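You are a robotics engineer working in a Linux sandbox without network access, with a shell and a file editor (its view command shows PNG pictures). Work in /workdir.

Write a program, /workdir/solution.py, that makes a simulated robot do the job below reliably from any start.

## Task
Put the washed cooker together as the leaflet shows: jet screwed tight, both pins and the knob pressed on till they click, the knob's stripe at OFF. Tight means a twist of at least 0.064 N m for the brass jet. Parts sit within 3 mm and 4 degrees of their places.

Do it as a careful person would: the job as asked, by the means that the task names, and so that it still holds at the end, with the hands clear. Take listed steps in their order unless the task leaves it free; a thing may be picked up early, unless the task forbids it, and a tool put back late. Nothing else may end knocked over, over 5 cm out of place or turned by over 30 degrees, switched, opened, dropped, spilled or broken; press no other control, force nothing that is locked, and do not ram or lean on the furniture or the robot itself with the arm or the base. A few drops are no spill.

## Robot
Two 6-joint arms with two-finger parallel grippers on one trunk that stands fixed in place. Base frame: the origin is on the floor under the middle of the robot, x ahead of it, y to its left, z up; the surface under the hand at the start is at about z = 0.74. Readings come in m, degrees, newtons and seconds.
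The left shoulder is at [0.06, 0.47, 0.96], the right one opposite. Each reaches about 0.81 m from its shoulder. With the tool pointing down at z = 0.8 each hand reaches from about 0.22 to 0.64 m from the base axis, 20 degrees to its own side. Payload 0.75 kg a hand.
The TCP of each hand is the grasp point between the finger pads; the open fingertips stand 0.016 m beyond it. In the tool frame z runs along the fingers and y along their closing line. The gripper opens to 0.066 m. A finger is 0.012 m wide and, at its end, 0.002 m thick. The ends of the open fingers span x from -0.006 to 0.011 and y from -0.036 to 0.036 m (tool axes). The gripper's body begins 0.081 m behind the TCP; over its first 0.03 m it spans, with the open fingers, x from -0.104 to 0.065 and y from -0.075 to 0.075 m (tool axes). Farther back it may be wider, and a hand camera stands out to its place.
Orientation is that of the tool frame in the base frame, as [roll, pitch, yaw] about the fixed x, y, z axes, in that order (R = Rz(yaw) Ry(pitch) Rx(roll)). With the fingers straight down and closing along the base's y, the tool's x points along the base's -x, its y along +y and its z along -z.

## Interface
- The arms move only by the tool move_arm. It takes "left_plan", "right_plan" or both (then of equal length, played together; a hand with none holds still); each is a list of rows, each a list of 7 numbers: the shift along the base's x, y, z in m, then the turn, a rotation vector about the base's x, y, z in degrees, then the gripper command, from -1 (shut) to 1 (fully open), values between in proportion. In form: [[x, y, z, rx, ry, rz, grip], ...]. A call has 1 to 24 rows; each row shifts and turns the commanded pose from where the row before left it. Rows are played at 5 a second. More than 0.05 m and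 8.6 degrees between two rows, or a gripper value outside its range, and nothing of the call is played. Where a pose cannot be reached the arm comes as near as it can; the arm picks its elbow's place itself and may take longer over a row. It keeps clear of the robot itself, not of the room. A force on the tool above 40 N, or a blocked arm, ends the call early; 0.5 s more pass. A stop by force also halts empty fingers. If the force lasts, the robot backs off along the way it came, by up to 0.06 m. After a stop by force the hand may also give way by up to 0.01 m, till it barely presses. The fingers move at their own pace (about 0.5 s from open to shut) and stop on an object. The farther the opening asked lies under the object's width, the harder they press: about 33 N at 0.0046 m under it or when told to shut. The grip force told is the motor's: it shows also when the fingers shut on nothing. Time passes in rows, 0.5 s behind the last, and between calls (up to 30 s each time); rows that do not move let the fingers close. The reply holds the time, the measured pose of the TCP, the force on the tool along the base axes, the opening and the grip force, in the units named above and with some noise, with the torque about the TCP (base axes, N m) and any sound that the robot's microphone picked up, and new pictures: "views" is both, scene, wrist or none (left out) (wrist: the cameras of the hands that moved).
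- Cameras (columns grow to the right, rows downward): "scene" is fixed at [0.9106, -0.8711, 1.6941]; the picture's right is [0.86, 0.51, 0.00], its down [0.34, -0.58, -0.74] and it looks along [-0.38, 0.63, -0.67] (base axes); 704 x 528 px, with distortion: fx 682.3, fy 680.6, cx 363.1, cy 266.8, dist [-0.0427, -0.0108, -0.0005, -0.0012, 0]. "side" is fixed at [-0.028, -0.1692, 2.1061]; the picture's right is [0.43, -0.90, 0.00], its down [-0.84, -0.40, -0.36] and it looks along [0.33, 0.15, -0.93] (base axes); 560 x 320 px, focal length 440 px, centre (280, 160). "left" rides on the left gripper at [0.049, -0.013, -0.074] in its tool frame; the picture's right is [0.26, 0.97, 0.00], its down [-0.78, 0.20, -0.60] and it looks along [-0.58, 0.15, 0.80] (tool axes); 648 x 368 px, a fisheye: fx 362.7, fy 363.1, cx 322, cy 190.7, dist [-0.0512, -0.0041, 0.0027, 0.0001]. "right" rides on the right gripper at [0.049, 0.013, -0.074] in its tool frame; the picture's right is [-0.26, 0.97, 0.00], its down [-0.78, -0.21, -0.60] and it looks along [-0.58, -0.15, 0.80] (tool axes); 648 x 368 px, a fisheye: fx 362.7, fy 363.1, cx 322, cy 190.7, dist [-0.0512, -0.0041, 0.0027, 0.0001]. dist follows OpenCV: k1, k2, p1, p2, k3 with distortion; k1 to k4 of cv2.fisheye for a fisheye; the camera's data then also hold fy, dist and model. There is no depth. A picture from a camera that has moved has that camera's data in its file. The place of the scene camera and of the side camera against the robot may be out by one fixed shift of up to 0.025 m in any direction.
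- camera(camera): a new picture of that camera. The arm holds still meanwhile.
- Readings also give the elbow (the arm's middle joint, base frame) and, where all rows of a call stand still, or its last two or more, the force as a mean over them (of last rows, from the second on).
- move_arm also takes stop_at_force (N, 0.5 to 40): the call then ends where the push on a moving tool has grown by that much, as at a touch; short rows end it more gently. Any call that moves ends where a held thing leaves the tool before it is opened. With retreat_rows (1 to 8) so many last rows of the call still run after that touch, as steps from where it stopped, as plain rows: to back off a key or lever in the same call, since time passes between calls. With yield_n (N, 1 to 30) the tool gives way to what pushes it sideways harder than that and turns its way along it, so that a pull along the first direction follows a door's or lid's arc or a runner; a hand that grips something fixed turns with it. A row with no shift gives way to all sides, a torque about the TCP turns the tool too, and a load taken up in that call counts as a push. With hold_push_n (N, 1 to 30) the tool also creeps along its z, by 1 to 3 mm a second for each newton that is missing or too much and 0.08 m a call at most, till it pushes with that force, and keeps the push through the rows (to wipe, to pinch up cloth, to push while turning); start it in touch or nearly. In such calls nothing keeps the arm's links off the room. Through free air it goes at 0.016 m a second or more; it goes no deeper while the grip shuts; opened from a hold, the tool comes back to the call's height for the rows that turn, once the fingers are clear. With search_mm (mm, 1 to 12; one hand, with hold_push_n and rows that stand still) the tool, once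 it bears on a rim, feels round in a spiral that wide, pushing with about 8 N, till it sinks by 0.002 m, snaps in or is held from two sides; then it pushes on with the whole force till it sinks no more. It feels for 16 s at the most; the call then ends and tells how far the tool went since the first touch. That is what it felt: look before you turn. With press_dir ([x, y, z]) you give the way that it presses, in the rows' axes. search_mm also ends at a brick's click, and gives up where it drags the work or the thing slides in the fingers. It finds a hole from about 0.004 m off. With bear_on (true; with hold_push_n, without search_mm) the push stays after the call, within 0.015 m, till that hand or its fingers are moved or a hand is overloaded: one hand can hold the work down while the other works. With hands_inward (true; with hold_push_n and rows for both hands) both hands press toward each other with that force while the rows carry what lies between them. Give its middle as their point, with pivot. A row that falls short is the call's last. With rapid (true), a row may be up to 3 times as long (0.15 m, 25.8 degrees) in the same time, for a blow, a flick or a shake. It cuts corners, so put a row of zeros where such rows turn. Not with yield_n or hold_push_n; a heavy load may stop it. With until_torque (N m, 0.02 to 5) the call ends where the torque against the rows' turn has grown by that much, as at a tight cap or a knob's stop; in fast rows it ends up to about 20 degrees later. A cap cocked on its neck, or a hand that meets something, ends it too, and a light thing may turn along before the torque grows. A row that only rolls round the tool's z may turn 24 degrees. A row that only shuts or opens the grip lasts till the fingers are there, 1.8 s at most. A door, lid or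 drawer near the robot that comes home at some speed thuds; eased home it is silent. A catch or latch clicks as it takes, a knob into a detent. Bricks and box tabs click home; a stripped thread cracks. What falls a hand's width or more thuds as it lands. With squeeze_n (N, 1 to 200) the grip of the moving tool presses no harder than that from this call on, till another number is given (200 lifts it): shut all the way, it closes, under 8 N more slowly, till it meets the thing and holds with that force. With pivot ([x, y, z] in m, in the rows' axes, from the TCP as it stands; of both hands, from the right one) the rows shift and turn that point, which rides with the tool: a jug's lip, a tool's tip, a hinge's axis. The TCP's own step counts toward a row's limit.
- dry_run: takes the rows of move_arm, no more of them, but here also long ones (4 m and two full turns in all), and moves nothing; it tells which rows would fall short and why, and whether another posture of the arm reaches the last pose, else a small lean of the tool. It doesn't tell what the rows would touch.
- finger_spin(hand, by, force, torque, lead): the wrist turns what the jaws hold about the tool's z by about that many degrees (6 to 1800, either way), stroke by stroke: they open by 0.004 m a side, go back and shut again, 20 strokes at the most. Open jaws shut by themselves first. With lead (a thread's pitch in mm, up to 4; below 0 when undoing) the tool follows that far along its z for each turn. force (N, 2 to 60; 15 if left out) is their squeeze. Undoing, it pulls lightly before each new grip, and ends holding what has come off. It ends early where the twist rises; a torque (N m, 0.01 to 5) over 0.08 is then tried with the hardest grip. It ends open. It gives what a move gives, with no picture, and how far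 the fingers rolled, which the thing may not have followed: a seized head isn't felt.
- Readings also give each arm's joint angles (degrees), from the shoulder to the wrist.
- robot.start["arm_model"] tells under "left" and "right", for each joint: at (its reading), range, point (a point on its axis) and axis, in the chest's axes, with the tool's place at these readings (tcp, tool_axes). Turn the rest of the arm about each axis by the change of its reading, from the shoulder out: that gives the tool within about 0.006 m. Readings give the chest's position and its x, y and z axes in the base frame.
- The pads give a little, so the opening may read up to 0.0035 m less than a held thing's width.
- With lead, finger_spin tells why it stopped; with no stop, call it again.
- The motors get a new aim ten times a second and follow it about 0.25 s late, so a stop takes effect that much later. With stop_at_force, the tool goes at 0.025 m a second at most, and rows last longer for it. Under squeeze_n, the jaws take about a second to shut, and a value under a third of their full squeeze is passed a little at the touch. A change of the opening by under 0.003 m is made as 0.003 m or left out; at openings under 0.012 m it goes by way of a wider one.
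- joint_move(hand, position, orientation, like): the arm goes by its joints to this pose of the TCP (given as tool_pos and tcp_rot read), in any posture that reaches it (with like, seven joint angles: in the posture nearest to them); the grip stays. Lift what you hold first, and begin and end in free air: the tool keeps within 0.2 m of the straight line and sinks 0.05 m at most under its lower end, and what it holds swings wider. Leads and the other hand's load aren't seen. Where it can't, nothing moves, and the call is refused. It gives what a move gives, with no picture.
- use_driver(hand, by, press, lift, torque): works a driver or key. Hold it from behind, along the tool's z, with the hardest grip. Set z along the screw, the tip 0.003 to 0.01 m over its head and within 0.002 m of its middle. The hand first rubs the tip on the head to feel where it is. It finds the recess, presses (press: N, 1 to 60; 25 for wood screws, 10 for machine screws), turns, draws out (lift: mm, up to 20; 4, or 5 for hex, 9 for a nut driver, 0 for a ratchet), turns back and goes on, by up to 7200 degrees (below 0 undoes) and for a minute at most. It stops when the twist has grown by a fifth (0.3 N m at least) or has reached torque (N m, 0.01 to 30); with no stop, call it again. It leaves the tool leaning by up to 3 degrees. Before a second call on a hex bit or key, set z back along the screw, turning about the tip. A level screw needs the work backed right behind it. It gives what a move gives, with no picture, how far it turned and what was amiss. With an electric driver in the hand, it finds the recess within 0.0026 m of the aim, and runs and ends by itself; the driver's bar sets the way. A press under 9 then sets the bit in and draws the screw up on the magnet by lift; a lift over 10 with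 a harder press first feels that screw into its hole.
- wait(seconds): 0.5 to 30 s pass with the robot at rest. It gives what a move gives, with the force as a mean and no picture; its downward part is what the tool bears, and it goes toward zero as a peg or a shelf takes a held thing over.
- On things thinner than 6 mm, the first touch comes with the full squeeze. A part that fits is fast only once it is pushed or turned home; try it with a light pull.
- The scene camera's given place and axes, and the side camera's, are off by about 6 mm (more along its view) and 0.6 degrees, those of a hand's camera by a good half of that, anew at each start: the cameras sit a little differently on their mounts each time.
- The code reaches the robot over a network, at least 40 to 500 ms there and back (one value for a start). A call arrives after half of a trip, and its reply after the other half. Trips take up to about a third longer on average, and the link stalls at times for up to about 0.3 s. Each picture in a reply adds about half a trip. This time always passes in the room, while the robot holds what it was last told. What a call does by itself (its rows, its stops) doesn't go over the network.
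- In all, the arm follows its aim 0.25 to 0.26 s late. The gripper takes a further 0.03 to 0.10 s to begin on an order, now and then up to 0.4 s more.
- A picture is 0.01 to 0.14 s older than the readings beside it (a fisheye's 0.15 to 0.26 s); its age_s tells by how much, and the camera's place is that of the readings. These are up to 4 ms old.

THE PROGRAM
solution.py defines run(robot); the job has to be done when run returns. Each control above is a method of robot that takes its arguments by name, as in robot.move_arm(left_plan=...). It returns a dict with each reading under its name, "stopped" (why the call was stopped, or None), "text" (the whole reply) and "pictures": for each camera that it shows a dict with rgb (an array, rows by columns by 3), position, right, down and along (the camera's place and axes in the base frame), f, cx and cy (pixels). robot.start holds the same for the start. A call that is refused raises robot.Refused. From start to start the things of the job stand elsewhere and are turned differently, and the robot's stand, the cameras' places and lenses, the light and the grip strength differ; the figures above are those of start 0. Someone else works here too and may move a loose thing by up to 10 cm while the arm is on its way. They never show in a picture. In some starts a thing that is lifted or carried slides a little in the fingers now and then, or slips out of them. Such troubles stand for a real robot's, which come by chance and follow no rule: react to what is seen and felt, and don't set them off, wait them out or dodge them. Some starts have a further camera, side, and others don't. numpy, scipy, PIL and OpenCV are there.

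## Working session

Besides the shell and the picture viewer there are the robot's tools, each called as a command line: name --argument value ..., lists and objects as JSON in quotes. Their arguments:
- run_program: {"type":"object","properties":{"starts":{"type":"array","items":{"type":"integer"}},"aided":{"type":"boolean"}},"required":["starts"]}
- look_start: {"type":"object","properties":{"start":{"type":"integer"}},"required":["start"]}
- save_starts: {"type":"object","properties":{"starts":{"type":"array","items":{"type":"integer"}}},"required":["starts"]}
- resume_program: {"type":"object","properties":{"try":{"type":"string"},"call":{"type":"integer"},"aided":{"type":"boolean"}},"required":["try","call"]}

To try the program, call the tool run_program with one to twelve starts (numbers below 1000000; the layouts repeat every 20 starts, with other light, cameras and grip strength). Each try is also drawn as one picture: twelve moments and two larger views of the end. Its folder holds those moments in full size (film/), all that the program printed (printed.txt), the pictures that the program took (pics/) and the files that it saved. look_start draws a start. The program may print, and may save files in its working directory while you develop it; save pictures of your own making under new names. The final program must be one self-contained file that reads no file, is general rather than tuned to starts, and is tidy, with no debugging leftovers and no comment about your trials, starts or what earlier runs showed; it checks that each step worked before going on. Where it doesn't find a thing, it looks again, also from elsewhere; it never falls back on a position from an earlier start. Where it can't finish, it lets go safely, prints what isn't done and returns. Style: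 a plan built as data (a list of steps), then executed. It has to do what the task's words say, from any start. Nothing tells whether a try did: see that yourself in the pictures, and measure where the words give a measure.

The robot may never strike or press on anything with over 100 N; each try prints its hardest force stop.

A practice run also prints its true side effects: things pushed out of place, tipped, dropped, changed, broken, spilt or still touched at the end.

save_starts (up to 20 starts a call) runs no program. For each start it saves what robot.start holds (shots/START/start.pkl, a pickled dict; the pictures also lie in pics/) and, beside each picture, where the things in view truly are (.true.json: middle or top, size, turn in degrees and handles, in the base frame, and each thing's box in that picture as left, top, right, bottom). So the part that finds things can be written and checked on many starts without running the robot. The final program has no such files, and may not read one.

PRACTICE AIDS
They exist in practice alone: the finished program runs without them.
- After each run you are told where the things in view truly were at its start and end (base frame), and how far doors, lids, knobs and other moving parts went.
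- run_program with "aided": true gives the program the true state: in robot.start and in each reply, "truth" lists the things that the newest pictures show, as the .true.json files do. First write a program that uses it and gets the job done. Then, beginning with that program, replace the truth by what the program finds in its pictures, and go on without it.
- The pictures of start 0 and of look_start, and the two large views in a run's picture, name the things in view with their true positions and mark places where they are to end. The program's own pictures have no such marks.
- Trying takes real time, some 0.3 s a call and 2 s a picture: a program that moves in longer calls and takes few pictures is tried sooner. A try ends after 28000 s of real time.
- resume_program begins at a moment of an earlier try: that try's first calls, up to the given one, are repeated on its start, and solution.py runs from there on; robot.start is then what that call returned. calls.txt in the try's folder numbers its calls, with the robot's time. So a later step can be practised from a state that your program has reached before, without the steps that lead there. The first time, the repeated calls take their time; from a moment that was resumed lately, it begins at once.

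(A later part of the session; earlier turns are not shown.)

```bash
cd /workdir; cat src/d_arm.py src/e_parts.py src/f_survey.py
```

```text
# ---------------------------------------------------------------- the arms

JOINTS = [0, 1, 3, 4, 5, 6]
STIFFNESS = np.array([43, 290, 240, 10.4, 40, 10.4])        # N m / rad
FRICTION = np.array([0.3, 0.6, 0.28, 0.2, 0.2, 0.4]) * DEG  # how far a moving joint trails its command
FADE = np.array([0.5, 1, 1, 1, 1, 1])                       # the soft waist loses that lead when it stops
FULL_OPENING = 66 * MM
REACH = 0.588                                               # shoulder to wrist, the elbow still bent
PLATFORM = 0.245                                            # at table height the robot's own body ends here
HAND = 0.2                                                  # wrist to TCP
SIGHT = np.array([14, 0, 15]) * MM                          # tool frame: a point amid the camera's free view
# How far the arm may differ from its readings: its height, joint zeros, joint sag per N m, the tool's seat.
ERROR_SIZE = np.r_[4 * MM, np.array([1, 1, 3, 3, 3, 0.08, 0.15, 0.5]) * DEG, spread(1.5, 1.5, 1.5, 0.3, 0.3, 0.3)]


def hand_axes(azimuth, lean=0.0):
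    """Fingers down, leaning toward the azimuth; they close across it, level."""
    return about("z", azimuth) @ about("y", 180 - lean)


class Chain:
    """An arm's kinematics, as read or corrected by its calibrated errors."""

    def __init__(self, model, chest):
        self.zero = np.array(model["at"])[JOINTS] * DEG
        self.limits = np.array(model["range"])[JOINTS] * DEG
        self.axes = unit(np.array(model["axis"])[JOINTS])
        self.points = np.array(model["point"])[JOINTS] + chest
        self.tool = frame(np.array(model["tcp"]) + chest, squared_up(model["tool_axes"]).T)
        self.shoulder = self.points[1]

    def links(self, joints):
        pose, axes, points = np.eye(4), [], []
        for axis, point, angle in zip(self.axes, self.points, joints - self.zero):
            axes.append(pose[:3, :3] @ axis)
            points.append(carry(pose, point))
            turn = spin(axis * angle)
            pose = pose @ frame(point - turn @ point, turn)
        pose, axes, points = pose @ self.tool, np.array(axes), np.array(points)
        return pose, np.c_[np.cross(axes, pose[:3, 3] - points), axes].T, points

    def weight_torques(self, joints):
        """Roughly what the arm's weight puts on the shoulder, the elbow and the wrist."""
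        pose, jacobian, points = self.links(joints)
        masses = [(points[1] + points[2]) / 2, points[3], (points[4] + pose[:3, 3]) / 2]
        return np.array([sum(np.cross(mass - points[joint], -8.5 * UP) @ jacobian[3:, joint] for mass in masses[k:])
                         for k, joint in enumerate((1, 2, 4))])

    def pose(self, joints, errors=None):
        if errors is None:
            return self.links(joints)[0]
        true = joints + np.r_[0, errors[1:6]]
        true[[1, 2, 4]] += errors[6:9] * self.weight_torques(joints)
        return shifted(self.links(true)[0], errors[0] * UP) @ frame(errors[9:12], spin(errors[12:]))

    def triangle(self, wrist):
        """The arm's bearing, the upper arm's rise and the elbow's angle that put the wrist at this point."""
        upper, fore = np.linalg.norm(np.diff(self.points[[1, 2, 4]], axis=0), axis=1)
        way = wrist - self.shoulder
        span = np.clip(np.linalg.norm(way), 0.05, 0.99 * (upper + fore))
        return np.array([heading(way) * DEG * self.axes[0, 2],
                         -np.arctan2(way[2], flat(way)) - np.arccos((upper ** 2 + span ** 2 - fore ** 2) / (2 * upper * span)),
                         -np.arccos((upper ** 2 + fore ** 2 - span ** 2) / (2 * upper * fore))])

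    def within_limits(self, joints, margin):
        return np.all((joints > self.limits[:, 0] + margin) & (joints < self.limits[:, 1] - margin))

    def estimate(self, pose):
        """The joints of a faultless arm for this pose of the tool, elbow up and wrist bent down."""
        joints = np.zeros(6)
        joints[:3] = self.zero[:3] + self.triangle(pose[:3, 3] - HAND * pose[:3, 2]) - self.triangle(self.points[4])
        straight, jacobian, _ = self.links(joints)
        basis = np.c_[jacobian[3:, 3], jacobian[3:, 4], np.cross(jacobian[3:, 3], jacobian[3:, 4])]
        joints[3:] = Rotation.from_matrix(basis.T @ pose[:3, :3] @ straight[:3, :3].T @ basis).as_euler("XYX")
        return joints

    def solve(self, pose, errors):
        """The joints that put the tool at this pose in spite of the errors; None if there are none."""
        joints = self.estimate(pose)
        for _ in range(15):
            miss = gap(self.pose(joints, errors), pose)
            if np.linalg.norm(miss) < 2e-5:
                bent = joints[2] > 20 * DEG and joints[4] > 8 * DEG
                return joints if bent and self.within_limits(joints, 3 * DEG) else None
            jacobian = self.links(joints)[1]
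            step = np.linalg.solve(jacobian.T @ jacobian + 1e-6 * np.eye(6), jacobian.T @ miss)
            joints = joints + step * min(1, 0.3 / abs(step).max())
            joints[2] = max(joints[2], 15 * DEG)
        return None


class Arm:
    """One arm and its camera. Poses are true ones; the joints are steered to make up for their errors."""

    def __init__(self, robot, side):
        self.robot, self.side = robot, side
        self.chain = Chain(robot.start["arm_model"][side], np.array(robot.start["chest position"]))
        self.errors, self.sounds = np.zeros(15), []
        self.read(robot.start)
        picture = robot.start["pictures"][side]
        camera = frame(picture["position"], squared_up([picture[k] for k in ("right", "down", "along")]).T)
        self.mount = inverse(self.chain.pose(self.joints)) @ camera
        self.grip = FULL_OPENING
        self.bias = np.array([0, -0.3, -0.2, 0, 0, 0]) * DEG     # what the command needs beyond friction and push
        self.drag, self.push = np.zeros(6), np.zeros(6)
        self.take_command()

    def read(self, reply):
        self.reply = reply
        coarse = np.array(reply[self.side + "_joint angles"])[JOINTS] * DEG
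        told = frame(reply[self.side + "_tool_pos"],
                     Rotation.from_euler("xyz", reply[self.side + "_tcp_rot"], degrees=True).as_matrix())
        pose, jacobian, _ = self.chain.links(coarse)
        trust = 1 / spread(0.06, 0.06, 0.06, 0.04, 0.04, 0.04)
        self.joints = coarse + np.linalg.lstsq(np.r_[jacobian * trust[:, None], np.eye(6) / (0.04 * DEG)],
                                               np.r_[gap(pose, told) * trust, np.zeros(6)], rcond=None)[0]
        self.opening = reply[self.side + "_opening"]
        self.sounds += [sound for sound in ("snap", "click", "pop") if sound in str(reply.get("heard"))]

    def call(self, control, **arguments):
        try:
            return getattr(self.robot, control)(**arguments)
        except self.robot.Refused as refusal:
            raise Setback(f"the robot refused: {refusal}") from None

    @property
    def tool(self):
        return self.chain.pose(self.joints, self.errors)

    @property
    def aim(self):
        return self.chain.pose(self.goal, self.errors)

    def take_command(self):
        """Sets the robot's commanded pose to a known one, where the hand is now (in free air)."""
        joints, pose = self.joints, self.chain.pose(self.joints + self.bias)
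        position = np.round(pose[:3, 3], 4)
        angles = np.round(Rotation.from_matrix(pose[:3, :3]).as_euler("xyz", degrees=True), 1)
        self.read(self.call("joint_move", hand=self.side, position=position.tolist(), orientation=angles.tolist(),
                            like=np.insert(joints / DEG, 2, 0).tolist()))
        self.command = frame(position, Rotation.from_euler("xyz", angles, degrees=True).as_matrix())
        self.goal, self.adrift = joints, False

    def play(self, route, push=None, **options):
        """Takes the joints along a route, a row a point, while the hand's push grows to the given wrench."""
        grip = float(np.clip(2 * self.grip / FULL_OPENING - 1, -1, 1))
        pushes = np.linspace(self.push, np.zeros(6) if push is None else push, len(route) + 1)[1:]
        rows, poses = [], [self.command]
        for joints, self.push in zip(route, pushes):
            self.drag = np.clip(FADE * self.drag + (joints - self.goal) / (0.1 * DEG), -1, 1)
            self.goal = joints
            bend = self.chain.links(joints)[1].T @ self.push / STIFFNESS
            pose = self.chain.pose(joints + self.bias + FRICTION * self.drag + bend)
            size = gap(poses[-1], pose)
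            pieces = int(max(np.linalg.norm(size[:3]) / 0.045, np.linalg.norm(size[3:]) / (8 * DEG))) + 1
            for left in range(pieces, 0, -1):
                twist = gap(poses[-1], pose) / left
                row = np.r_[np.round(twist[:3], 4), np.round(twist[3:] / DEG, 1)]
                poses.append(nudged(poses[-1], row * ([1] * 3 + [DEG] * 3)))
                rows.append(row.tolist() + [grip])
        for first in range(0, len(rows), 24):
            self.read(self.call("move_arm", **{self.side + "_plan": rows[first:first + 24]}, **options))
            self.command = poses[min(first + 24, len(rows))]
            if self.reply["stopped"] or "out of reach" in self.reply["text"]:
                self.goal, self.command = self.joints, self.chain.pose(self.joints + self.bias)
                self.drag, self.push, self.adrift = np.zeros(6), np.zeros(6), True
                raise Setback(self.reply["stopped"] or f"the {self.side} arm fell short")

    def solve(self, pose):
        return self.chain.solve(pose, self.errors)

    def route(self, poses, step, start=None):
        """Joints that take the TCP along straight lines through these poses, step apart."""
        route = [self.goal if start is None else start]
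        for pose in poses:
            first, last = route[-1], self.solve(pose)
            if last is None:
                raise Setback(f"the {self.side} arm cannot reach {np.round(pose[:3, 3], 3)}")
            here = self.chain.pose(first, self.errors)
            twist = gap(here, pose)
            count = 1 + int(max(np.linalg.norm(twist[:3]) / step, np.linalg.norm(twist[3:]) / min(8 * step, 7 * DEG),
                                abs(last - first).max() / (9 * DEG)))
            for share in np.arange(1, count) / count:
                blend = first + share * (last - first)
                axes = self.chain.pose(blend, self.errors)[:3, :3]
                straight = self.solve(frame(here[:3, 3] + share * twist[:3], axes))
                route.append(blend if straight is None else straight)
            route.append(last)
        return route[1:]

    def move(self, *poses, step=25 * MM, linger=0):
        route = self.route(poses, step)
        self.play(route + route[-1:] * linger)

    def rest(self, rows=1, **options):
        self.play([self.goal] * rows, **{"push": self.push, **options})

    def set_grip(self, opening, **options):
        self.grip = opening
        self.rest(3, **options)

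    def swoop(self, pose, *onward):
        """Comes down onto a pose at a slant, always the same way so that friction repeats, and goes on."""
        aside = about("z", self.azimuth(pose[:3, 3])) @ [-7 * MM, 8 * MM, 15 * MM]
        route = self.route([shifted(pose, aside)], 12 * MM)
        route += self.route([pose], 2.5 * MM, route[-1])
        self.play(route + (self.route(onward, 1.2 * MM, route[-1]) or route[-1:] * 2))

    def settle(self, pose, within=1.5 * MM, least=1):
        """Swoops onto a pose in free air and trims the commands, till the pose is met."""
        weights, bias = np.array([1, 1, 1, HAND, HAND, HAND]), self.bias
        for attempt in range(1, 8):
            self.swoop(pose)
            miss = gap(self.tool, pose) * weights
            good = flat(miss) < within and abs(miss[2]) < 1.5 * within and flat(miss[3:]) < DEG * HAND
            if good and least == 1:
                return
            if attempt > 2 and np.linalg.norm(miss[:3]) > 5 * MM:
                self.bias = bias
                raise Setback(f"something is in the way of the {self.side} hand")
            jacobian = self.chain.links(self.joints)[1] * weights[:, None]
            step = np.linalg.solve(jacobian.T @ jacobian + 0.02 ** 2 * np.eye(6), jacobian.T @ miss)
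            gain = np.clip(np.linalg.norm(miss[:3]) / (3 * MM), 0.9 / attempt, 0.9)
            self.bias = np.clip(self.bias + gain * step, -3 * DEG, 3 * DEG)
            if good and attempt >= least:
                return

    def sink(self, pose, beyond=0.0):
        """Comes straight down onto a pose, or beyond it, trimming the drift. Tells how high over it the hand stops."""
        trim, height = np.zeros(3), self.tool[2, 3] - pose[2, 3]
        for level in np.linspace(height, -beyond, 2 + int(abs(height + beyond) / (4 * MM)))[1:]:
            self.move(shifted(pose, level * UP + trim), step=1.5 * MM)
            miss = pose[:3, 3] + level * UP - self.tool[:3, 3]
            if miss[2] < -5 * MM:
                break
            trim = np.clip(trim + 0.7 * miss * (abs(miss) > 0.6 * MM), -3 * MM, 3 * MM)
        return self.tool[2, 3] - pose[2, 3]

    def rise(self, height):
        self.move(shifted(self.aim, height * UP), step=6 * MM)

    def relax(self):
        """Stops pressing on what the hand touches."""
        self.goal, self.drag = self.joints, np.zeros(6)
        self.rest(2, push=None)

    def azimuth(self, point):
        return heading(point - self.chain.shoulder)

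    def stretch(self, pose):
        return np.linalg.norm(pose[:3, 3] - HAND * pose[:3, 2] - self.chain.shoulder)

    def reaches(self, pose, margin=0.0):
        """Whether the arm takes this pose with its elbow and its wrist still well bent."""
        over = pose[2, 3] - 0.76
        if self.stretch(pose) > REACH - margin or over < 0.14 and pose[0, 3] < PLATFORM - over / 3:
            return False
        joints = self.chain.estimate(pose)
        return (joints[4] > 22 * DEG and abs(joints[[3, 5]]).max() < 150 * DEG
                and self.chain.within_limits(joints, 8 * DEG))

    def viewpoint(self, point, distance, lean=0, aside=0, roll=0):
        """A pose from which the camera sees the point just clear of the fingertips, leaning more if it must."""
        eye = self.mount[:3, 3]
        for more in range(lean, 56, 3):
            axes = about("z", self.azimuth(point) + aside) @ about("x", roll) @ hand_axes(0, more)
            pose = frame(point - axes @ (eye + unit(SIGHT - eye) * distance), axes)
            if self.reaches(pose, 8 * MM):
                return pose
        return None

    def look(self):
        view = View(self.call("camera", camera=self.side)["pictures"][self.side], self.tool @ self.mount)
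        view.tool, view.joints, view.opening = self.tool, self.joints, self.opening
        view.mask_fingers(view.tool, view.opening)
        return view


# ---------------------------------------------------------------- the cooker and its parts (mm)

TABLE = 0.74
TRAY, BLOCK = TABLE + 4 * MM, TABLE + 9 * MM    # where the feet of the parts and of the pins stand
COOKER_TOP = TABLE + 69.5 * MM
WELL = COOKER_TOP - 17 * MM                     # the floor of the burner's well
WHITE_SOCKET, COPPER_SOCKET, SPINDLE = (-37, 37), (-37, -37), (-130, -88.3)
# The cooker's frame lies on its top, in the middle of the burner; x points to the back and to OFF.
BURNER = [Round(0, 3.6, 62.1, bore=37, rims="TB"), Round(0, 2.8, 62, bore=36, rims="t"),
          Round(-17.3, 0, 62, bore=35.15, rims="b"), Round(-17.1, -11.4, 9, rims="TBS")]
TOP = Prism(0, 0, box(-171.7, 104.3, -138, 138), rims="T")
COOKER = BURNER + [
    TOP, Round(-11.4, -3.6, 2.5, rims="S"),
    Round(0.4, 4.3, 8.15, at=SPINDLE, rims="TB"), Round(4.3, 18.5, 3, at=SPINDLE, rims="S"),
    Round(18.5, 19.7, 3, top=1.9, at=SPINDLE, rims="T")] + [
    solid for at in (WHITE_SOCKET, COPPER_SOCKET) for solid in (Round(4.6, 11.45, 6.65, bore=2.7, at=at, rims="BtS"),
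                                                                Round(11.45, 12, 6.9, bore=3.8, at=at, rims="T"))]
BODY = [Prism(-68, -18, box(-168, 101, -134, 134)), Round(-18, -2, 60, bore=36)] + [
    Prism(-18, -2, box(*strip)) for strip in ((-172, -40, -138, 138), (40, 105, -138, 138),
                                              (-45, 45, -138, -40), (-45, 45, 40, 138))]
WORK_PLACE = np.array([0.48, 0, COOKER_TOP])
# Distance (mm), lean, azimuth and roll (degrees) of the hand for the pictures that calibrate an arm.
CALIBRATION_VIEWS = [(300, 0, 0, 0), (330, 24, 0, 0), (240, 0, -30, 10), (220, 36, -28, 0), (190, 0, 0, -12),
                     (230, 0, 30, 0), (220, 36, 28, 0), (180, 39, 0, 0), (165, 0, 0, 8)]


class Part:
    """A loose part. Its frame lies under its middle; seat is that point on the finished cooker.

    entry is its height over the seat where it can first meet the cooker, width its size between the fingers, and
    period the turn after which it looks the same (0 if it is round). The fingertips go tip over its foot, aside and
    ahead of its axis, at one of its turns. swing and dip are the hand's moves at the seat; play is the seat's.
    """

    def __init__(self, name, side, solids, seat, entry, width, tip, period=0, turns=range(0, 360, 12), aside=0, ahead=0,
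                 stands=TRAY, swing=0, dip=0, play=3):
        self.name, self.side, self.solids, self.period, self.stands = name, side, solids, period, stands
        self.seat, self.entry, self.width, self.tip = np.array(seat) * MM, entry * MM, width * MM, tip * MM
        self.turns, self.aside, self.ahead = turns, aside * MM, ahead * MM
        self.swing, self.dip, self.play = swing, dip, play
        self.opening = min(self.width + 16 * MM, FULL_OPENING)
        self.height = max(solid.high for solid in solids)
        self.radius = max(solid.radius for solid in solids)
        self.slender = self.height > 2 * self.radius

    def middle(self, pose):
        return carry(pose, self.height / 2 * UP)

    def bottom(self, pose):
        """The height of its lowest point."""
        return pose[2, 3] + min(0, self.height * pose[2, 2]) - self.radius * np.sin(tilt_of(pose) * DEG)

    def fills(self, opening):
        """Whether shut fingers with this opening may be holding it."""
        return max(self.width - 5 * MM, 0.3 * MM) < opening < self.width + 2.5 * MM


JET = Part("brass jet", "right", [
    Prism(0, 16.7, polygon(7.5, 6), "brass"), Round(16.7, 20, 6.5, top=3.8, colour="brass", rims="T")],
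    seat=(0, 0, -9.5), entry=6.6, width=13, tip=4, period=60, turns=range(0, 360, 60), swing=36)
TUBE = Part("mixing tube", "right", [
    Round(0, 1.7, 12.5, bore=11.2, colour=None, rims="Bb"), Round(1.7, 33.4, 12.5, bore=9.5, colour=None, rims="TtbS"),
    Round(16, 17.4, 12.5, bore=12.4, colour="dotted", rims=""), Round(33.4, 33.4, 7, colour="shade", rims="")],
    seat=(0, 0, -17.4), entry=27, width=25, tip=19)
SENSOR = Part("flame sensor", "left", [
    Round(0, 7.2, 2.5, colour=None, rims="BS"), Round(7.2, 22.7, 4.3, colour="copper"),
    Round(22.7, 32, 2.1, top=1.1, colour="copper", rims="S")],
    seat=(*COPPER_SOCKET, 5), entry=7, width=8.6, tip=11, stands=BLOCK, play=0.3)
SPARK = Part("spark pin", "left", [
    Round(0, 7.9, 2.5, colour=None, rims="BS"), Round(7.9, 23.3, 5.25, colour="ceramic"),
    Round(23.3, 32, 0.7, colour=None, rims="S")],
    seat=(*WHITE_SOCKET, 5), entry=7, width=10, tip=11, stands=BLOCK, play=0.3)
HEAD = Part("burner head", "right", [
    Round(0, 7, 33, bore=13, colour=None, rims=""), Round(7, 10.8, 41.7, bore=12.8, rims="Tt"),
    Round(10.8, 21, 23.7, bore=12.8, rims="TB"), Round(21, 23.2, 23.7, top=22.5, bore=13, rims="Tt")],
    seat=(0, 0, -2.6), entry=34, width=47, tip=13)
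CROWN = Part("burner crown", "right", [
    Round(0.5, 2.95, 37.2, bore=25, colour=None, rims="TBb"), Round(2.95, 8.3, 37.2, 25, 28.9, colour="brass", rims="T"),
    Round(8.3, 20.6, 29.05, bore=24.9, colour=None, rims="TS"), Round(20.6, 21.1, 29.05, 24.9, 28.5, colour="brass", rims="t")],
    seat=(0, 0, 8.3), entry=22, width=58, tip=9)
CAP = Part("burner cap", "right", [
    Round(0, 6.2, 21, colour=None, rims=""), Round(6.2, 12.4, 29.5, colour=None, rims="TB"),
    Round(12.4, 15.4, 29.5, top=27.4, colour="enamel", rims="T")],
    seat=(0, 0, 23), entry=6, width=59, tip=5)
RING = Part("drip ring", "right", [
    Round(0, 17, 87.2, bore=84.7, rims="TBtS"), Round(0, 1.4, 85, bore=63.2, rims="Tt")],
    seat=(0, 0, 0), entry=39, width=2, tip=4.5, aside=86)
COLLAR = Part("knob collar", "left", [
    Round(0, 2, 24.7, bore=11, colour=None, rims="B"), Round(2, 6.7, 25, bore=9, colour="red", rims="Tb"),
    Round(6.7, 9.2, 25, top=23.3, bore=8.85, colour="red", rims="Tt")],
    seat=(*SPINDLE, 0), entry=21, width=50, tip=2)
KNOB = Part("knob", "left", [
    Round(0, 9.8, 18.8, colour="black"), Prism(9.8, 24.5, box(-18.3, 18.3, -5.2, 5.2), "black"),
    Prism(24.5, 24.5, box(4.3, 16.8, -1.9, 1.9), "white", rims="T")],
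    seat=(*SPINDLE, 9.2), entry=11, width=10.4, tip=13, period=360, turns=(0, 180))
SUPPORT = Part("pan support", "left", [Round(0.5, 10.9, 93.9, bore=88.6, colour="black", rims="TBtb")] + [
    solid for yaw in range(0, 360, 90) for solid in (Prism(48, 59.5, box(40, 98.5, -2.7, 2.7, yaw), "black"),
                                                     Prism(3, 48, box(90.5, 98.5, -2.7, 2.7, yaw), None, rims="S"))],
    seat=(0, 0, 0), entry=19, width=5.4, tip=44, period=90, turns=(0, 90, 180, 270), ahead=-48, dip=6)
PARTS = [RING, SUPPORT, HEAD, CROWN, CAP, COLLAR, KNOB, TUBE, JET, SENSOR, SPARK]


# ---------------------------------------------------------------- calibration

def fit_mount(views, mount):
    """The camera's true place on the hand, from pictures of its own fingers."""
    def finger_edges(view, _):
        edges = [line(*ends, 1.3 * MM) for finger in on_fingers(FINGER_EDGES, view.opening) for ends in finger]
        return [np.vstack(column) for column in zip(*edges)]

    bare = [View(view.picture, mount) for view in views]
    for view, taken in zip(bare, views):
        view.opening = taken.opening
    shifts = lattice(1.2 * MM, 10 * MM, 10 * MM, 22 * MM) @ mount[:3, :3].T
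    loose = np.kron(np.eye(2), mount[:3, :3]) * spread(2.5, 2.5, 5, 0.12, 0.12, 0.12)
    scores = sum(view.scan(*finger_edges(view, None), shifts, 2.5) for view in bare)
    fits = [fit_edges(bare, finger_edges, np.eye(4), loose, (5, 4, 3, 2, 2), start=frame(shifts[k]))
            for k in peaks(shifts, scores, 2.5 * MM, 6)]
    best = max(fits, key=lambda fit: fit.matched)
    return inverse(best.pose) @ mount


def redness(colours):
    return (colours[..., 0] - colours[..., 1]) / (colours.sum(-1) + 30)


def spot_cooker(view, near, within):
    """Looks for the cooker in one picture: first its well, then the copper socket beside it."""
    guesses = []
    for tile in lattice(60 * MM, within + 29 * MM, within + 29 * MM, 0):
        pose = upright(near + tile)
        points, ways = outline(BURNER, pose, view.eye, 5 * MM)
        shifts = lattice(2.5 * MM, 30 * MM, 30 * MM, 0)
        for lift in (-12, 0, 12):
            lifted = shifts + unit(view.eye - pose[:3, 3]) * lift * MM
            scores = view.scan(carry(pose, points), ways, lifted, 2.5)
            guesses.append(np.r_[pose[:3, 3] + lifted[scores.argmax()], scores.max()])
    guesses, fits = np.array(guesses), []
    for k in peaks(guesses[:, :3], guesses[:, 3], 8 * MM, 4):
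        poses = [upright(guesses[k, :3], yaw) for yaw in range(0, 360, 3)]
        sockets = np.array([carry(pose, np.r_[COPPER_SOCKET, 9] * MM) for pose in poses])
        smooth = cv2.GaussianBlur(view.image * view.free[..., None], (0, 0), 4)
        pose = poses[redness(sample(smooth, view.project(sockets))).argmax()]
        fits.append(fit_shape([view], COOKER, pose, spread(8, 8, 8, 2, 2, 3), (10, 8, 8, 6, 6, 4, 4, 3, 2)))
    return max(fits, key=lambda fit: fit.matched)


class Survey:
    """Where the cooker stands for one arm and how that arm errs, fitted to its sightings of the cooker."""

    def __init__(self, arm):
        self.arm, self.sightings, self.cooker = arm, [], None

    def add(self, view, fit):
        lever = np.eye(6)
        lever[:3, 3:] = np.cross(fit.pose[:3, 3] - view.tool[:3, 3], np.eye(3))
        noise = lever @ np.diag(spread(0.25, 0.25, 0.25, 0.07, 0.07, 0.07) ** 2) @ lever.T
        weights = np.linalg.inv(np.linalg.cholesky(np.linalg.inv(fit.information + np.eye(6)) + noise))
        self.sightings.append((view.joints, inverse(view.tool) @ fit.pose, weights))

        def cooker(x):
            return upright([x[15], x[16], COOKER_TOP], x[17])

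        def misses(x):
            seen = [weights @ gap(cooker(x), self.arm.chain.pose(joints, x[:15]) @ relative)
                    for joints, relative, weights in self.sightings]
            return np.concatenate([miss / (1 + miss @ miss / 25) ** 0.25 for miss in seen] + [x[:15] / ERROR_SIZE])

        start = np.r_[self.arm.errors, fit.pose[:2, 3], yaw_of(fit.pose)]
        result = least_squares(misses, start, x_scale=np.r_[ERROR_SIZE, 5 * MM, 5 * MM, 1], max_nfev=15)
        self.arm.errors, self.cooker, self.misses = result.x[:15], cooker(result.x), result.fun

    def sight(self, view):
        """Adds what a picture shows of the cooker, if it does."""
        fit = Fit(None)
        if len(self.sightings) >= 2:
            fit = fit_shape([view], COOKER, self.cooker, spread(4, 4, 4, 1, 1, 1), (8, 6, 4, 3, 2, 2))
        if fit.share < 0.5:
            near = (WORK_PLACE, 150 * MM) if self.cooker is None else (self.cooker[:3, 3], 50 * MM)
            fit = max(fit, spot_cooker(view, *near), key=lambda fit: fit.matched)
        if fit.share > 0.4 and fit.matched > 100:
            self.add(view, fit)

    @property
    def sound(self):
        """Whether enough sightings agree with each other."""
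        return len(self.sightings) >= 6 and np.sqrt(np.mean(self.misses[:-15] ** 2)) < 1.5
```

```bash
cd /workdir; cat src/f_zfind.py src/g_work.py src/h_scout.py
```

```text
# ---------------------------------------------------------------- finding parts

STANDING = [np.eye(3)]


def fallen(part, step=20):
    """The attitudes of a part that has fallen: lying if it is slender, else leaning on something."""
    if part.slender:
        return [about("z", yaw) @ about("y", 90) @ about("z", part.period / 2) for yaw in range(0, 360, step)]
    return [about("z", yaw) @ about("y", tilt) for tilt in (9, 19, 29) for yaw in range(0, 360, 2 * step)]


def resting(part, point, attitude):
    """The part's pose in this attitude, with its middle over the point and its bottom level with it."""
    pose = frame(axes=attitude)
    return shifted(pose, point - np.r_[part.middle(pose)[:2], part.bottom(pose)])


def ground(part, pose):
    """The point under the middle of a resting part."""
    return np.r_[part.middle(pose)[:2], part.bottom(pose)]


def leeway(part, pose):
    """How far a resting part may be from a pose that was guessed for it."""
    low = abs(part.bottom(pose) - part.stands) < 7 * MM
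    tilts = (0.3, 0.3) if stands(pose) else (10, 1.5 if low else 4) if lies(pose) else (6, 6)
    sigmas = spread(3, 3, 2 if low and stands(pose) else 4, *tilts, 5 if part.period else 0)
    return hinged(pose, part.middle(pose), np.eye(3), pose[:3, :3]) * sigmas


def judge(views, part, start, reaches):
    """Fits a resting part to pictures, and rates the fit by its edges, its colours and how much of the part shows."""
    fit = fit_shape(views, part.solids, start, leeway(part, start), reaches)
    whole = sum(len(edges_of(part.solids)(view, fit.pose)[0]) for view in views)
    colour = np.mean([view.colour_match(part.solids, fit.pose)[0] for view in views])
    fit.merit = fit.share * min(1, 0.3 + colour) * min(1, 2 * fit.expected / whole)
    return fit


def spins(view, part, pose):
    """The likeliest poses of a part near this one, as it is turned about its axis."""
    if not part.period or lies(pose):
        return [pose]
    shifts, guesses = lattice(1 * MM, 3 * MM, 3 * MM, 0), []
    for yaw in np.arange(0, part.period, max(3, part.period / 36)):
        turned = pose @ upright((0, 0, 0), yaw)
        points, ways = edges_of(part.solids)(view, turned)
        scores = view.scan(carry(turned, points), ways @ turned[:3, :3].T, shifts, 1.0)
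        guesses.append(np.r_[shifts[scores.argmax()], yaw, scores.max()])
    guesses = np.array(guesses)
    return [shifted(pose @ upright((0, 0, 0), guesses[k, 3]), guesses[k, :3])
            for k in peaks(guesses[:, 3:4], guesses[:, 4], part.period / 5, 3)]


def end_for_end(part, pose):
    return pose @ frame(part.height * UP, about("x", 180))


def footed(view, pose):
    """The pose of the lying tube, with its chamfered end as its foot. A chamfer shifts the dark bore toward the eye."""
    if carry(inverse(pose), view.eye)[2] < TUBE.height / 2:
        pose = end_for_end(TUBE, pose)
    outside = [Round(0, TUBE.height / MM, TUBE.radius / MM, rims="TS")]
    end = fit_shape([view], outside, pose, spread(1, 1, 1, 1, 1, 1), (4, 3, 2, 2)).pose @ frame(TUBE.height * UP)
    eye = unit(carry(inverse(end), view.eye))
    arc = np.array([about("z", heading(eye) + turn)[:, 0] for turn in range(-40, 41, 5)])
    far, near = (sample(view.image, view.project(carry(end, arc * radius * MM))).mean() + 1 for radius in (-8.7, 10.3))
    return end_for_end(TUBE, pose) if np.log(far / near) > min(0, 0.4 - 1.4 * eye[2]) else pose


def spot(view, part, near, within, vacant, attitudes=STANDING):
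    """The best match for a part in one picture, among the vacant places that are level with a point and near it."""
    half, poses, scores = min(within, 45 * MM), [], []
    for centre in near + lattice(2 * half, within + half - MM, within + half - MM, 0):
        pixel = np.linalg.norm(view.eye - centre) / view.focal[0]
        shifts = lattice(2.5 * pixel, half, half, 0)
        shown = view.sees(centre + part.height / 2 * UP + shifts) | (part.radius > 30 * MM)
        shifts = shifts[shown & vacant(part, centre + shifts)]
        if len(shifts) and pixel < 1.7 * MM and view.sees(centre + lattice(half, half, half, 0)).any():
            for pose in (resting(part, centre, attitude) for attitude in attitudes):
                points, ways = outline(part.solids, pose, view.eye, max(4 * pixel, part.radius / 6))
                match = view.scan(carry(pose, points), ways @ pose[:3, :3].T, shifts, 1.6)
                match *= 0.3 + view.colour_match(part.solids, pose, shifts)
                for k in peaks(shifts, match, 6 * MM, 2):
                    poses.append(shifted(pose, shifts[k]))
                    scores.append(match[k])
    places = np.array([np.r_[part.middle(pose), pose[:3, 2] * 0.05] for pose in poses])
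    reaches = (4, 3, 2.5, 2) if attitudes is STANDING else (8, 6, 4, 3, 2.5, 2)
    fits = [judge([view], part, start, reaches)
            for k in peaks(places, scores, 6 * MM, 4 if attitudes is STANDING else 10)
            for start in spins(view, part, poses[k])]
    return max(fits, key=lambda fit: fit.merit, default=Fit(upright(near)))


# ---------------------------------------------------------------- grasping

LEANS = range(0, 55, 3)                                       # of the hand against a standing part
PAD = np.array([3, 0, 9]) * MM                                # tool frame: where the pads take a part
FINGERTIP = np.array([(8, 0, 15.5), (-1.7, 0, 15.5)]) * MM    # and their corners
GRIPPER = np.vstack([lattice(10 * MM, 85 * MM, 75 * MM, 0) + np.array([-20, 0, -81]) * MM,
                     lattice(7 * MM, 15 * MM, 30 * MM, 0) + np.array([50, 0, -72]) * MM])


def grasp_pose(part, pose, turn, lean):
    """The tool's pose for holding a part; turn and lean count in the part's own frame."""
    axes = hand_axes(turn, lean)
    depth = max(-(axes @ (FINGERTIP[0] - PAD))[2], 6.5 * MM)
    grasp = pose @ frame(about("z", turn) @ [part.ahead, part.aside, part.tip + depth] - axes @ PAD, axes)
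    return shifted(grasp, max(0, part.bottom(pose) + MM - carry(grasp, FINGERTIP)[:, 2].min()) * UP)


def slewed(part, pose, degrees):
    """A part's pose turned about the vertical through its middle."""
    middle = part.middle(pose)
    return upright(middle, degrees) @ frame(-middle) @ pose


def turns_at(part, pose):
    """The hand's turns against a part in this pose at which the fingers close about level."""
    if tilt_of(pose) < 6 or part.period and not part.slender:
        return [turn for turn in part.turns if abs((pose[:3, :3] @ about("z", turn))[2, 1]) < 0.35]
    return [heading(pose[2, :2]) + more for more in (0, 180)]


def headroom(part, pose):
    """How far the fingertips go down beside a part."""
    return 2 * part.radius if lies(pose) else part.height - part.tip + (8 * MM if tilt_of(pose) > 6 else 0)


def facing(tool):
    """The azimuth of the plane in which the fingers lean."""
    return heading(tool[:3, 1]) - 90


def hand_points(opening):
    """Points on the outside of the fingers and the gripper's body, in the tool frame."""
    corners = FINGER_BULK[0]
    finger = np.vstack([line(corners[a], corners[b], 4 * MM)[0] for a, b in ((1, 4), (4, 6), (0, 5), (3, 8))]
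                       + [corners, FINGER_BULK[1], FINGER_BULK[2]])
    return np.vstack(on_fingers(finger, opening) + [GRIPPER])


def nearness(points, things):
    """How near the points come to the things, which are pairs of solids and their pose."""
    room = np.inf
    for solids, pose in things:
        local = carry(inverse(pose), points)
        local = local[local[:, 2] < max(solid.high for solid in solids) + 10 * MM]
        if len(local):
            room = min([room] + [solid.distance(local).min() for solid in solids if solid.high > solid.low])
    return room


def clearance(tool, points, things):
    """How near the hand's points come to the things, or the gripper's body to the trays' rims."""
    return min(nearness(carry(tool, points), things), carry(tool, GRIPPER)[:, 2].min() - TABLE - 14 * MM)


# ---------------------------------------------------------------- a hand that looks

# Two rounds of pictures of one side of the table: the points looked at, and the hand's lean.
SURVEYS = [([(0.30, 0.24), (0.30, 0.44), (0.54, 0.44), (0.54, 0.24)], -9),
           ([(0.25, 0.12), (0.25, 0.35), (0.42, 0.53), (0.44, 0.33), (0.64, 0.40), (0.62, 0.20)], 6)]
CLOSE_SEARCH = (8, 6, 4, 3, 2, 2)
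STRAY_LEVELS = np.r_[TABLE + np.array([2, 14, 26]) * MM, COOKER_TOP + np.array([0, 12, 24]) * MM, WELL]
CONVINCING = 0.46       # the merit from which a fit in a close picture is believed


class Scout(Arm):
    """An arm with its own measure of where things stand. fitted gives the parts on the cooker, in its frame."""

    def __init__(self, robot, side, fitted):
        super().__init__(robot, side)
        self.sign = 1 if side == "left" else -1
        self.fitted, self.places, self.strays, self.cooker = fitted, {}, set(), None
        self.part, self.held, self.bumped, self.misses = None, None, False, []

    def model(self, without=None):
        """The cooker as it is built so far."""
        return COOKER + [solid.moved(at) for part, at in self.fitted.items() if part is not without
                         for solid in part.solids]

    def seat(self, part):
        """A part's pose on the finished cooker."""
        pose = self.cooker @ frame(part.seat)
        return upright(pose[:3, 3], self.azimuth(pose[:3, 3])) if part.swing else pose

    def things(self, without=None):
        return [(BODY + self.model(without), self.cooker)] + [
            (part.solids, pose) for part, pose in self.places.items() if part is not without]

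    def raised(self, pose):
        """The pose at a height where the hand and its load pass over everything, drawn in if the arm needs it."""
        safe = COOKER_TOP + max(solid.high for solid in self.model()) + 22 * MM
        lowest = carry(pose, hand_points(self.grip))[:, 2].min()
        if self.part:
            lowest = min(lowest, self.part.bottom(pose @ self.held))
        inward = unit((self.chain.shoulder - pose[:3, 3]) * [1, 1, 0])
        options = (shifted(pose, max(0, safe - lowest) * UP + back * MM * inward) for back in range(0, 80, 4))
        return next((option for option in options if self.solve(option) is not None), pose)

    def travel(self, pose):
        """Goes up, across and down to a pose, halting at the corners so as not to cut them."""
        def aloft(joints):      # the hand and its load may tip on the way across
            higher = self.solve(self.raised(self.chain.pose(joints, self.errors)))
            return joints if higher is None else higher

        route = [self.goal]
        for corner, across in ((self.raised(self.aim), False), (self.raised(pose), True), (pose, False)):
            if np.linalg.norm(gap(self.chain.pose(route[-1], self.errors), corner)) > 0.1 * MM:
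                stretch = self.route([corner], 25 * MM, route[-1])
                route += [aloft(joints) for joints in stretch] if across else stretch
                route += route[-1:] * 2
        self.play(route)

    def park(self):
        self.travel(frame([0.33, 0.4 * self.sign, 0.97], hand_axes(-15 * self.sign)))

    def look_at(self, point, distance, lean=0, aside=0, roll=0):
        """A picture of the point, in a list that is empty if the arm cannot get there."""
        things = [] if self.cooker is None else self.things()
        for farther in range(0, 100, 15):
            pose = self.viewpoint(np.array(point), (distance + farther) * MM, lean, aside, roll)
            if pose is None:
                break
            if clearance(pose, hand_points(self.grip), things) > 9 * MM:
                self.travel(pose)
                self.rest()
                return [self.look()]
        return []

    def calibrate(self):
        """Finds the camera's place on the hand, then the cooker and the arm's errors."""
        self.travel(self.viewpoint(WORK_PLACE, 0.3))
        views = []
        for opening in (20 * MM, FULL_OPENING):
            self.set_grip(opening)
            views.append(self.look())
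        self.mount = fit_mount(views, self.mount)
        for _ in range(3):
            survey = Survey(self)
            for stand in CALIBRATION_VIEWS:
                for view in self.look_at(WORK_PLACE if survey.cooker is None else survey.cooker[:3, 3], *stand):
                    survey.sight(view)
            if survey.sound:
                self.cooker = survey.cooker
                return
        raise Setback("the cooker is not to be seen")

    def see_cooker(self, view, without=None):
        """Corrects the cooker's place by a picture; tells whether that shows it near where it was."""
        fit = fit_shape([view], self.model(without), self.cooker, spread(4, 4, 0.7, 0.2, 0.2, 0.4), CLOSE_SEARCH)
        seen = fit.share > 0.4 and fit.matched > 60
        if seen:
            self.cooker = upright([*fit.pose[:2, 3], COOKER_TOP], yaw_of(fit.pose))
        return seen

    def find_cooker(self):
        """Looks for the cooker after it may have been pushed."""
        model, shifts = self.model(), lattice(3 * MM, 110 * MM, 110 * MM, 0)
        for distance, aside in ((240, 0), (300, 25), (300, -25)):
            for view in self.look_at(self.cooker[:3, 3], distance, aside=aside):
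                view.blockers = [(self.part.solids, view.tool @ self.held)] if self.part else []
                points, ways = outline(model, self.cooker, view.eye, 8 * MM)
                scores = view.scan(carry(self.cooker, points), ways @ self.cooker[:3, :3].T, shifts, 2.5)
                starts = [self.cooker] + [shifted(self.cooker, shifts[k]) for k in peaks(shifts, scores, 10 * MM, 3)]
                fit = max((fit_shape([view], model, start, spread(8, 8, 0.7, 0.2, 0.2, 5), (14, 12, 10) + CLOSE_SEARCH)
                           for start in starts), key=lambda fit: fit.matched)
                if fit.share > 0.4 and fit.matched > 100:
                    self.cooker = upright([*fit.pose[:2, 3], COOKER_TOP], yaw_of(fit.pose))
                    return
        raise Setback("the cooker is not to be seen")

    def vacant(self, part, points):
        """At which of these points a loose part could rest: on the cooker or beside it, and, unless it has strayed,
        clear of the other parts."""
        local, burner = carry(inverse(self.cooker), points), self.cooker[:3, 3]
        in_well = np.linalg.norm(local[:, :2], axis=1) < 38 * MM - part.radius
        floor = np.where(TOP.distance(local * [1, 1, 0]) > MM, TABLE, np.where(in_well, WELL, COOKER_TOP))
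        vacant = (points[:, 2] > floor - 8 * MM) & (points[:, 2] < floor + 42 * MM)
        vacant &= (points[:, 0] > PLATFORM) & (points[:, 0] < 0.8) & (abs(points[:, 1]) < 0.62)
        vacant &= (points[:, 0] < burner[0] + 0.17) | (abs(points[:, 1] - burner[1]) > 0.33)    # the leaflet
        for other, pose in self.places.items():
            if other is not part and part not in self.strays:
                apart = np.linalg.norm((points - pose[:3, 3])[:, :2], axis=1)
                vacant &= (apart > other.radius + part.radius - 6 * MM) | (apart < other.radius - part.radius - 30 * MM)
        return vacant

    def has_room(self, part, pose):
        """Whether a slender stray in this pose would be clear of what is known to be there, and may look like it."""
        if not (part.slender and part in self.strays) or flat(pose[:3, 3] - self.seat(part)[:3, 3]) < 4 * MM:
            return True
        axis, things = carry(pose, np.linspace(0.05, 0.95, 7)[:, None] * part.height * UP), self.things(part)
        return nearness(axis, things) > 0 and nearness(axis[3:4], things) > part.radius * (1 if stands(pose) else 0.6)

    def guesses(self, views, part, near, within, attitudes=STANDING):
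        """Where these pictures may show a part, on the table or on the cooker, the likeliest pose first."""
        for view in views:
            view.blockers = [(BODY, self.cooker)]
        levels = [part.stands, COOKER_TOP, WELL] if part in self.strays else [part.stands]
        fits = [spot(view, part, np.r_[near[:2], level], within, self.vacant, attitudes)
                for view, level in product(views, levels)]
        fits = [fit for fit in fits if fit.merit > 0.35 and self.has_room(part, fit.pose)]
        places = np.array([part.middle(fit.pose) for fit in fits])
        votes = [fit.merit / 10 + sum(other.merit for other, at in zip(fits, places) if flat(at - place) < 15 * MM)
                 for fit, place in zip(fits, places)]
        return [fits[k].pose for k in peaks(places, votes, 15 * MM, 3)]

    def overlook(self, aims, lean):
        self.grip = FULL_OPENING
        return [view for x, y in aims for view in self.look_at([x, self.sign * y, TABLE], 360, lean)]

    def survey(self, parts):
        """Looks over this hand's side of the table and notes where the parts seem to be."""
        views = self.overlook(*SURVEYS[0])
        for part in parts:
            for pose in self.guesses(views, part, [0.5, 0.3 * self.sign], 0.35)[:1]:
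                self.places[part] = pose

    def outlooks(self, part, last):
        """Pictures to search for a part, with the area for each set: round its last place, then everywhere."""
        if last is not None:
            near = ground(part, last)
            yield [view for aside in (-25, 25) for view in self.look_at(near, 280, aside=aside)], near, 0.13
        for survey in SURVEYS:
            yield self.overlook(*survey), [0.5, 0.3 * self.sign], 0.35
            if part in self.strays:
                middle = carry(self.cooker, [-70 * MM, 0, 0])
                yield self.look_at(middle, 330, survey[1], 2 * survey[1]), middle, 0.22

    def haunts(self, part):
        """Poses in which to look for a part, the likeliest first."""
        last = self.places.pop(part, None)
        if last is not None:
            yield last
        for views, near, within in self.outlooks(part, last):
            yield from self.guesses(views, part, near, within)
            if part.slender or part in self.strays:
                yield from self.guesses(views, part, near, within, fallen(part, 30))

    def examine(self, part, guess):
        """Looks closely at a guessed pose, and at a stray part from two sides. Gives the pictures and the best fit."""
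        near, stray = ground(part, guess), part in self.strays
        stand = part.middle(guess), 260 if part.radius > 50 * MM else 170
        aside = wrap(heading(guess[:3, 2]) - self.azimuth(near), 180) * lies(guess)
        views = self.look_at(*stand, aside=aside) or self.look_at(*stand)
        if views and stray:
            views += self.look_at(*stand, aside=aside - np.copysign(45, aside)) or self.look_at(*stand, aside=25)
        for view in views:
            view.blockers = [(BODY + self.model(part), self.cooker)]

        def candidates():
            if stray and views:
                yield judge(views, part, guess, CLOSE_SEARCH)
            for attitudes in (STANDING, fallen(part, 30))[:1 + (stray or part.slender)]:
                for level, view in product(STRAY_LEVELS if stray else near[2:], views):
                    fit = spot(view, part, np.r_[near[:2], level], 30 * MM, self.vacant, attitudes)
                    yield judge(views, part, fit.pose, CLOSE_SEARCH) if stray and fit.merit > 0.25 else fit
            if stray and lies(best.pose):
                yield judge(views, part, end_for_end(part, best.pose), CLOSE_SEARCH)

        def worth(fit):
            return fit.merit * (1.12 if stands(fit.pose) else 1) if self.has_room(part, fit.pose) else 0

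        best = Fit(guess)
        for fit in candidates():
            best = max(best, fit, key=worth)
            if best.merit > (0.7 if stray else 0.6):
                break
        return views, best

    def find(self, part):
        """Finds a loose part and measures its pose from close by; gives those pictures."""
        self.grip = FULL_OPENING
        for guess in self.haunts(part):
            for _ in range(3):
                views, fit = self.examine(part, guess)
                if fit.merit < CONVINCING - 0.05 * (len(views) > 1):
                    break
                if flat(ground(part, fit.pose) - ground(part, guess)) < 20 * MM and lies(fit.pose) == lies(guess):
                    self.places[part] = footed(views[0], fit.pose) if part is TUBE and lies(guess) else fit.pose
                    return views
                guess = fit.pose
        self.strays.add(part)
        raise Setback(f"the {part.name} is not to be seen")
```

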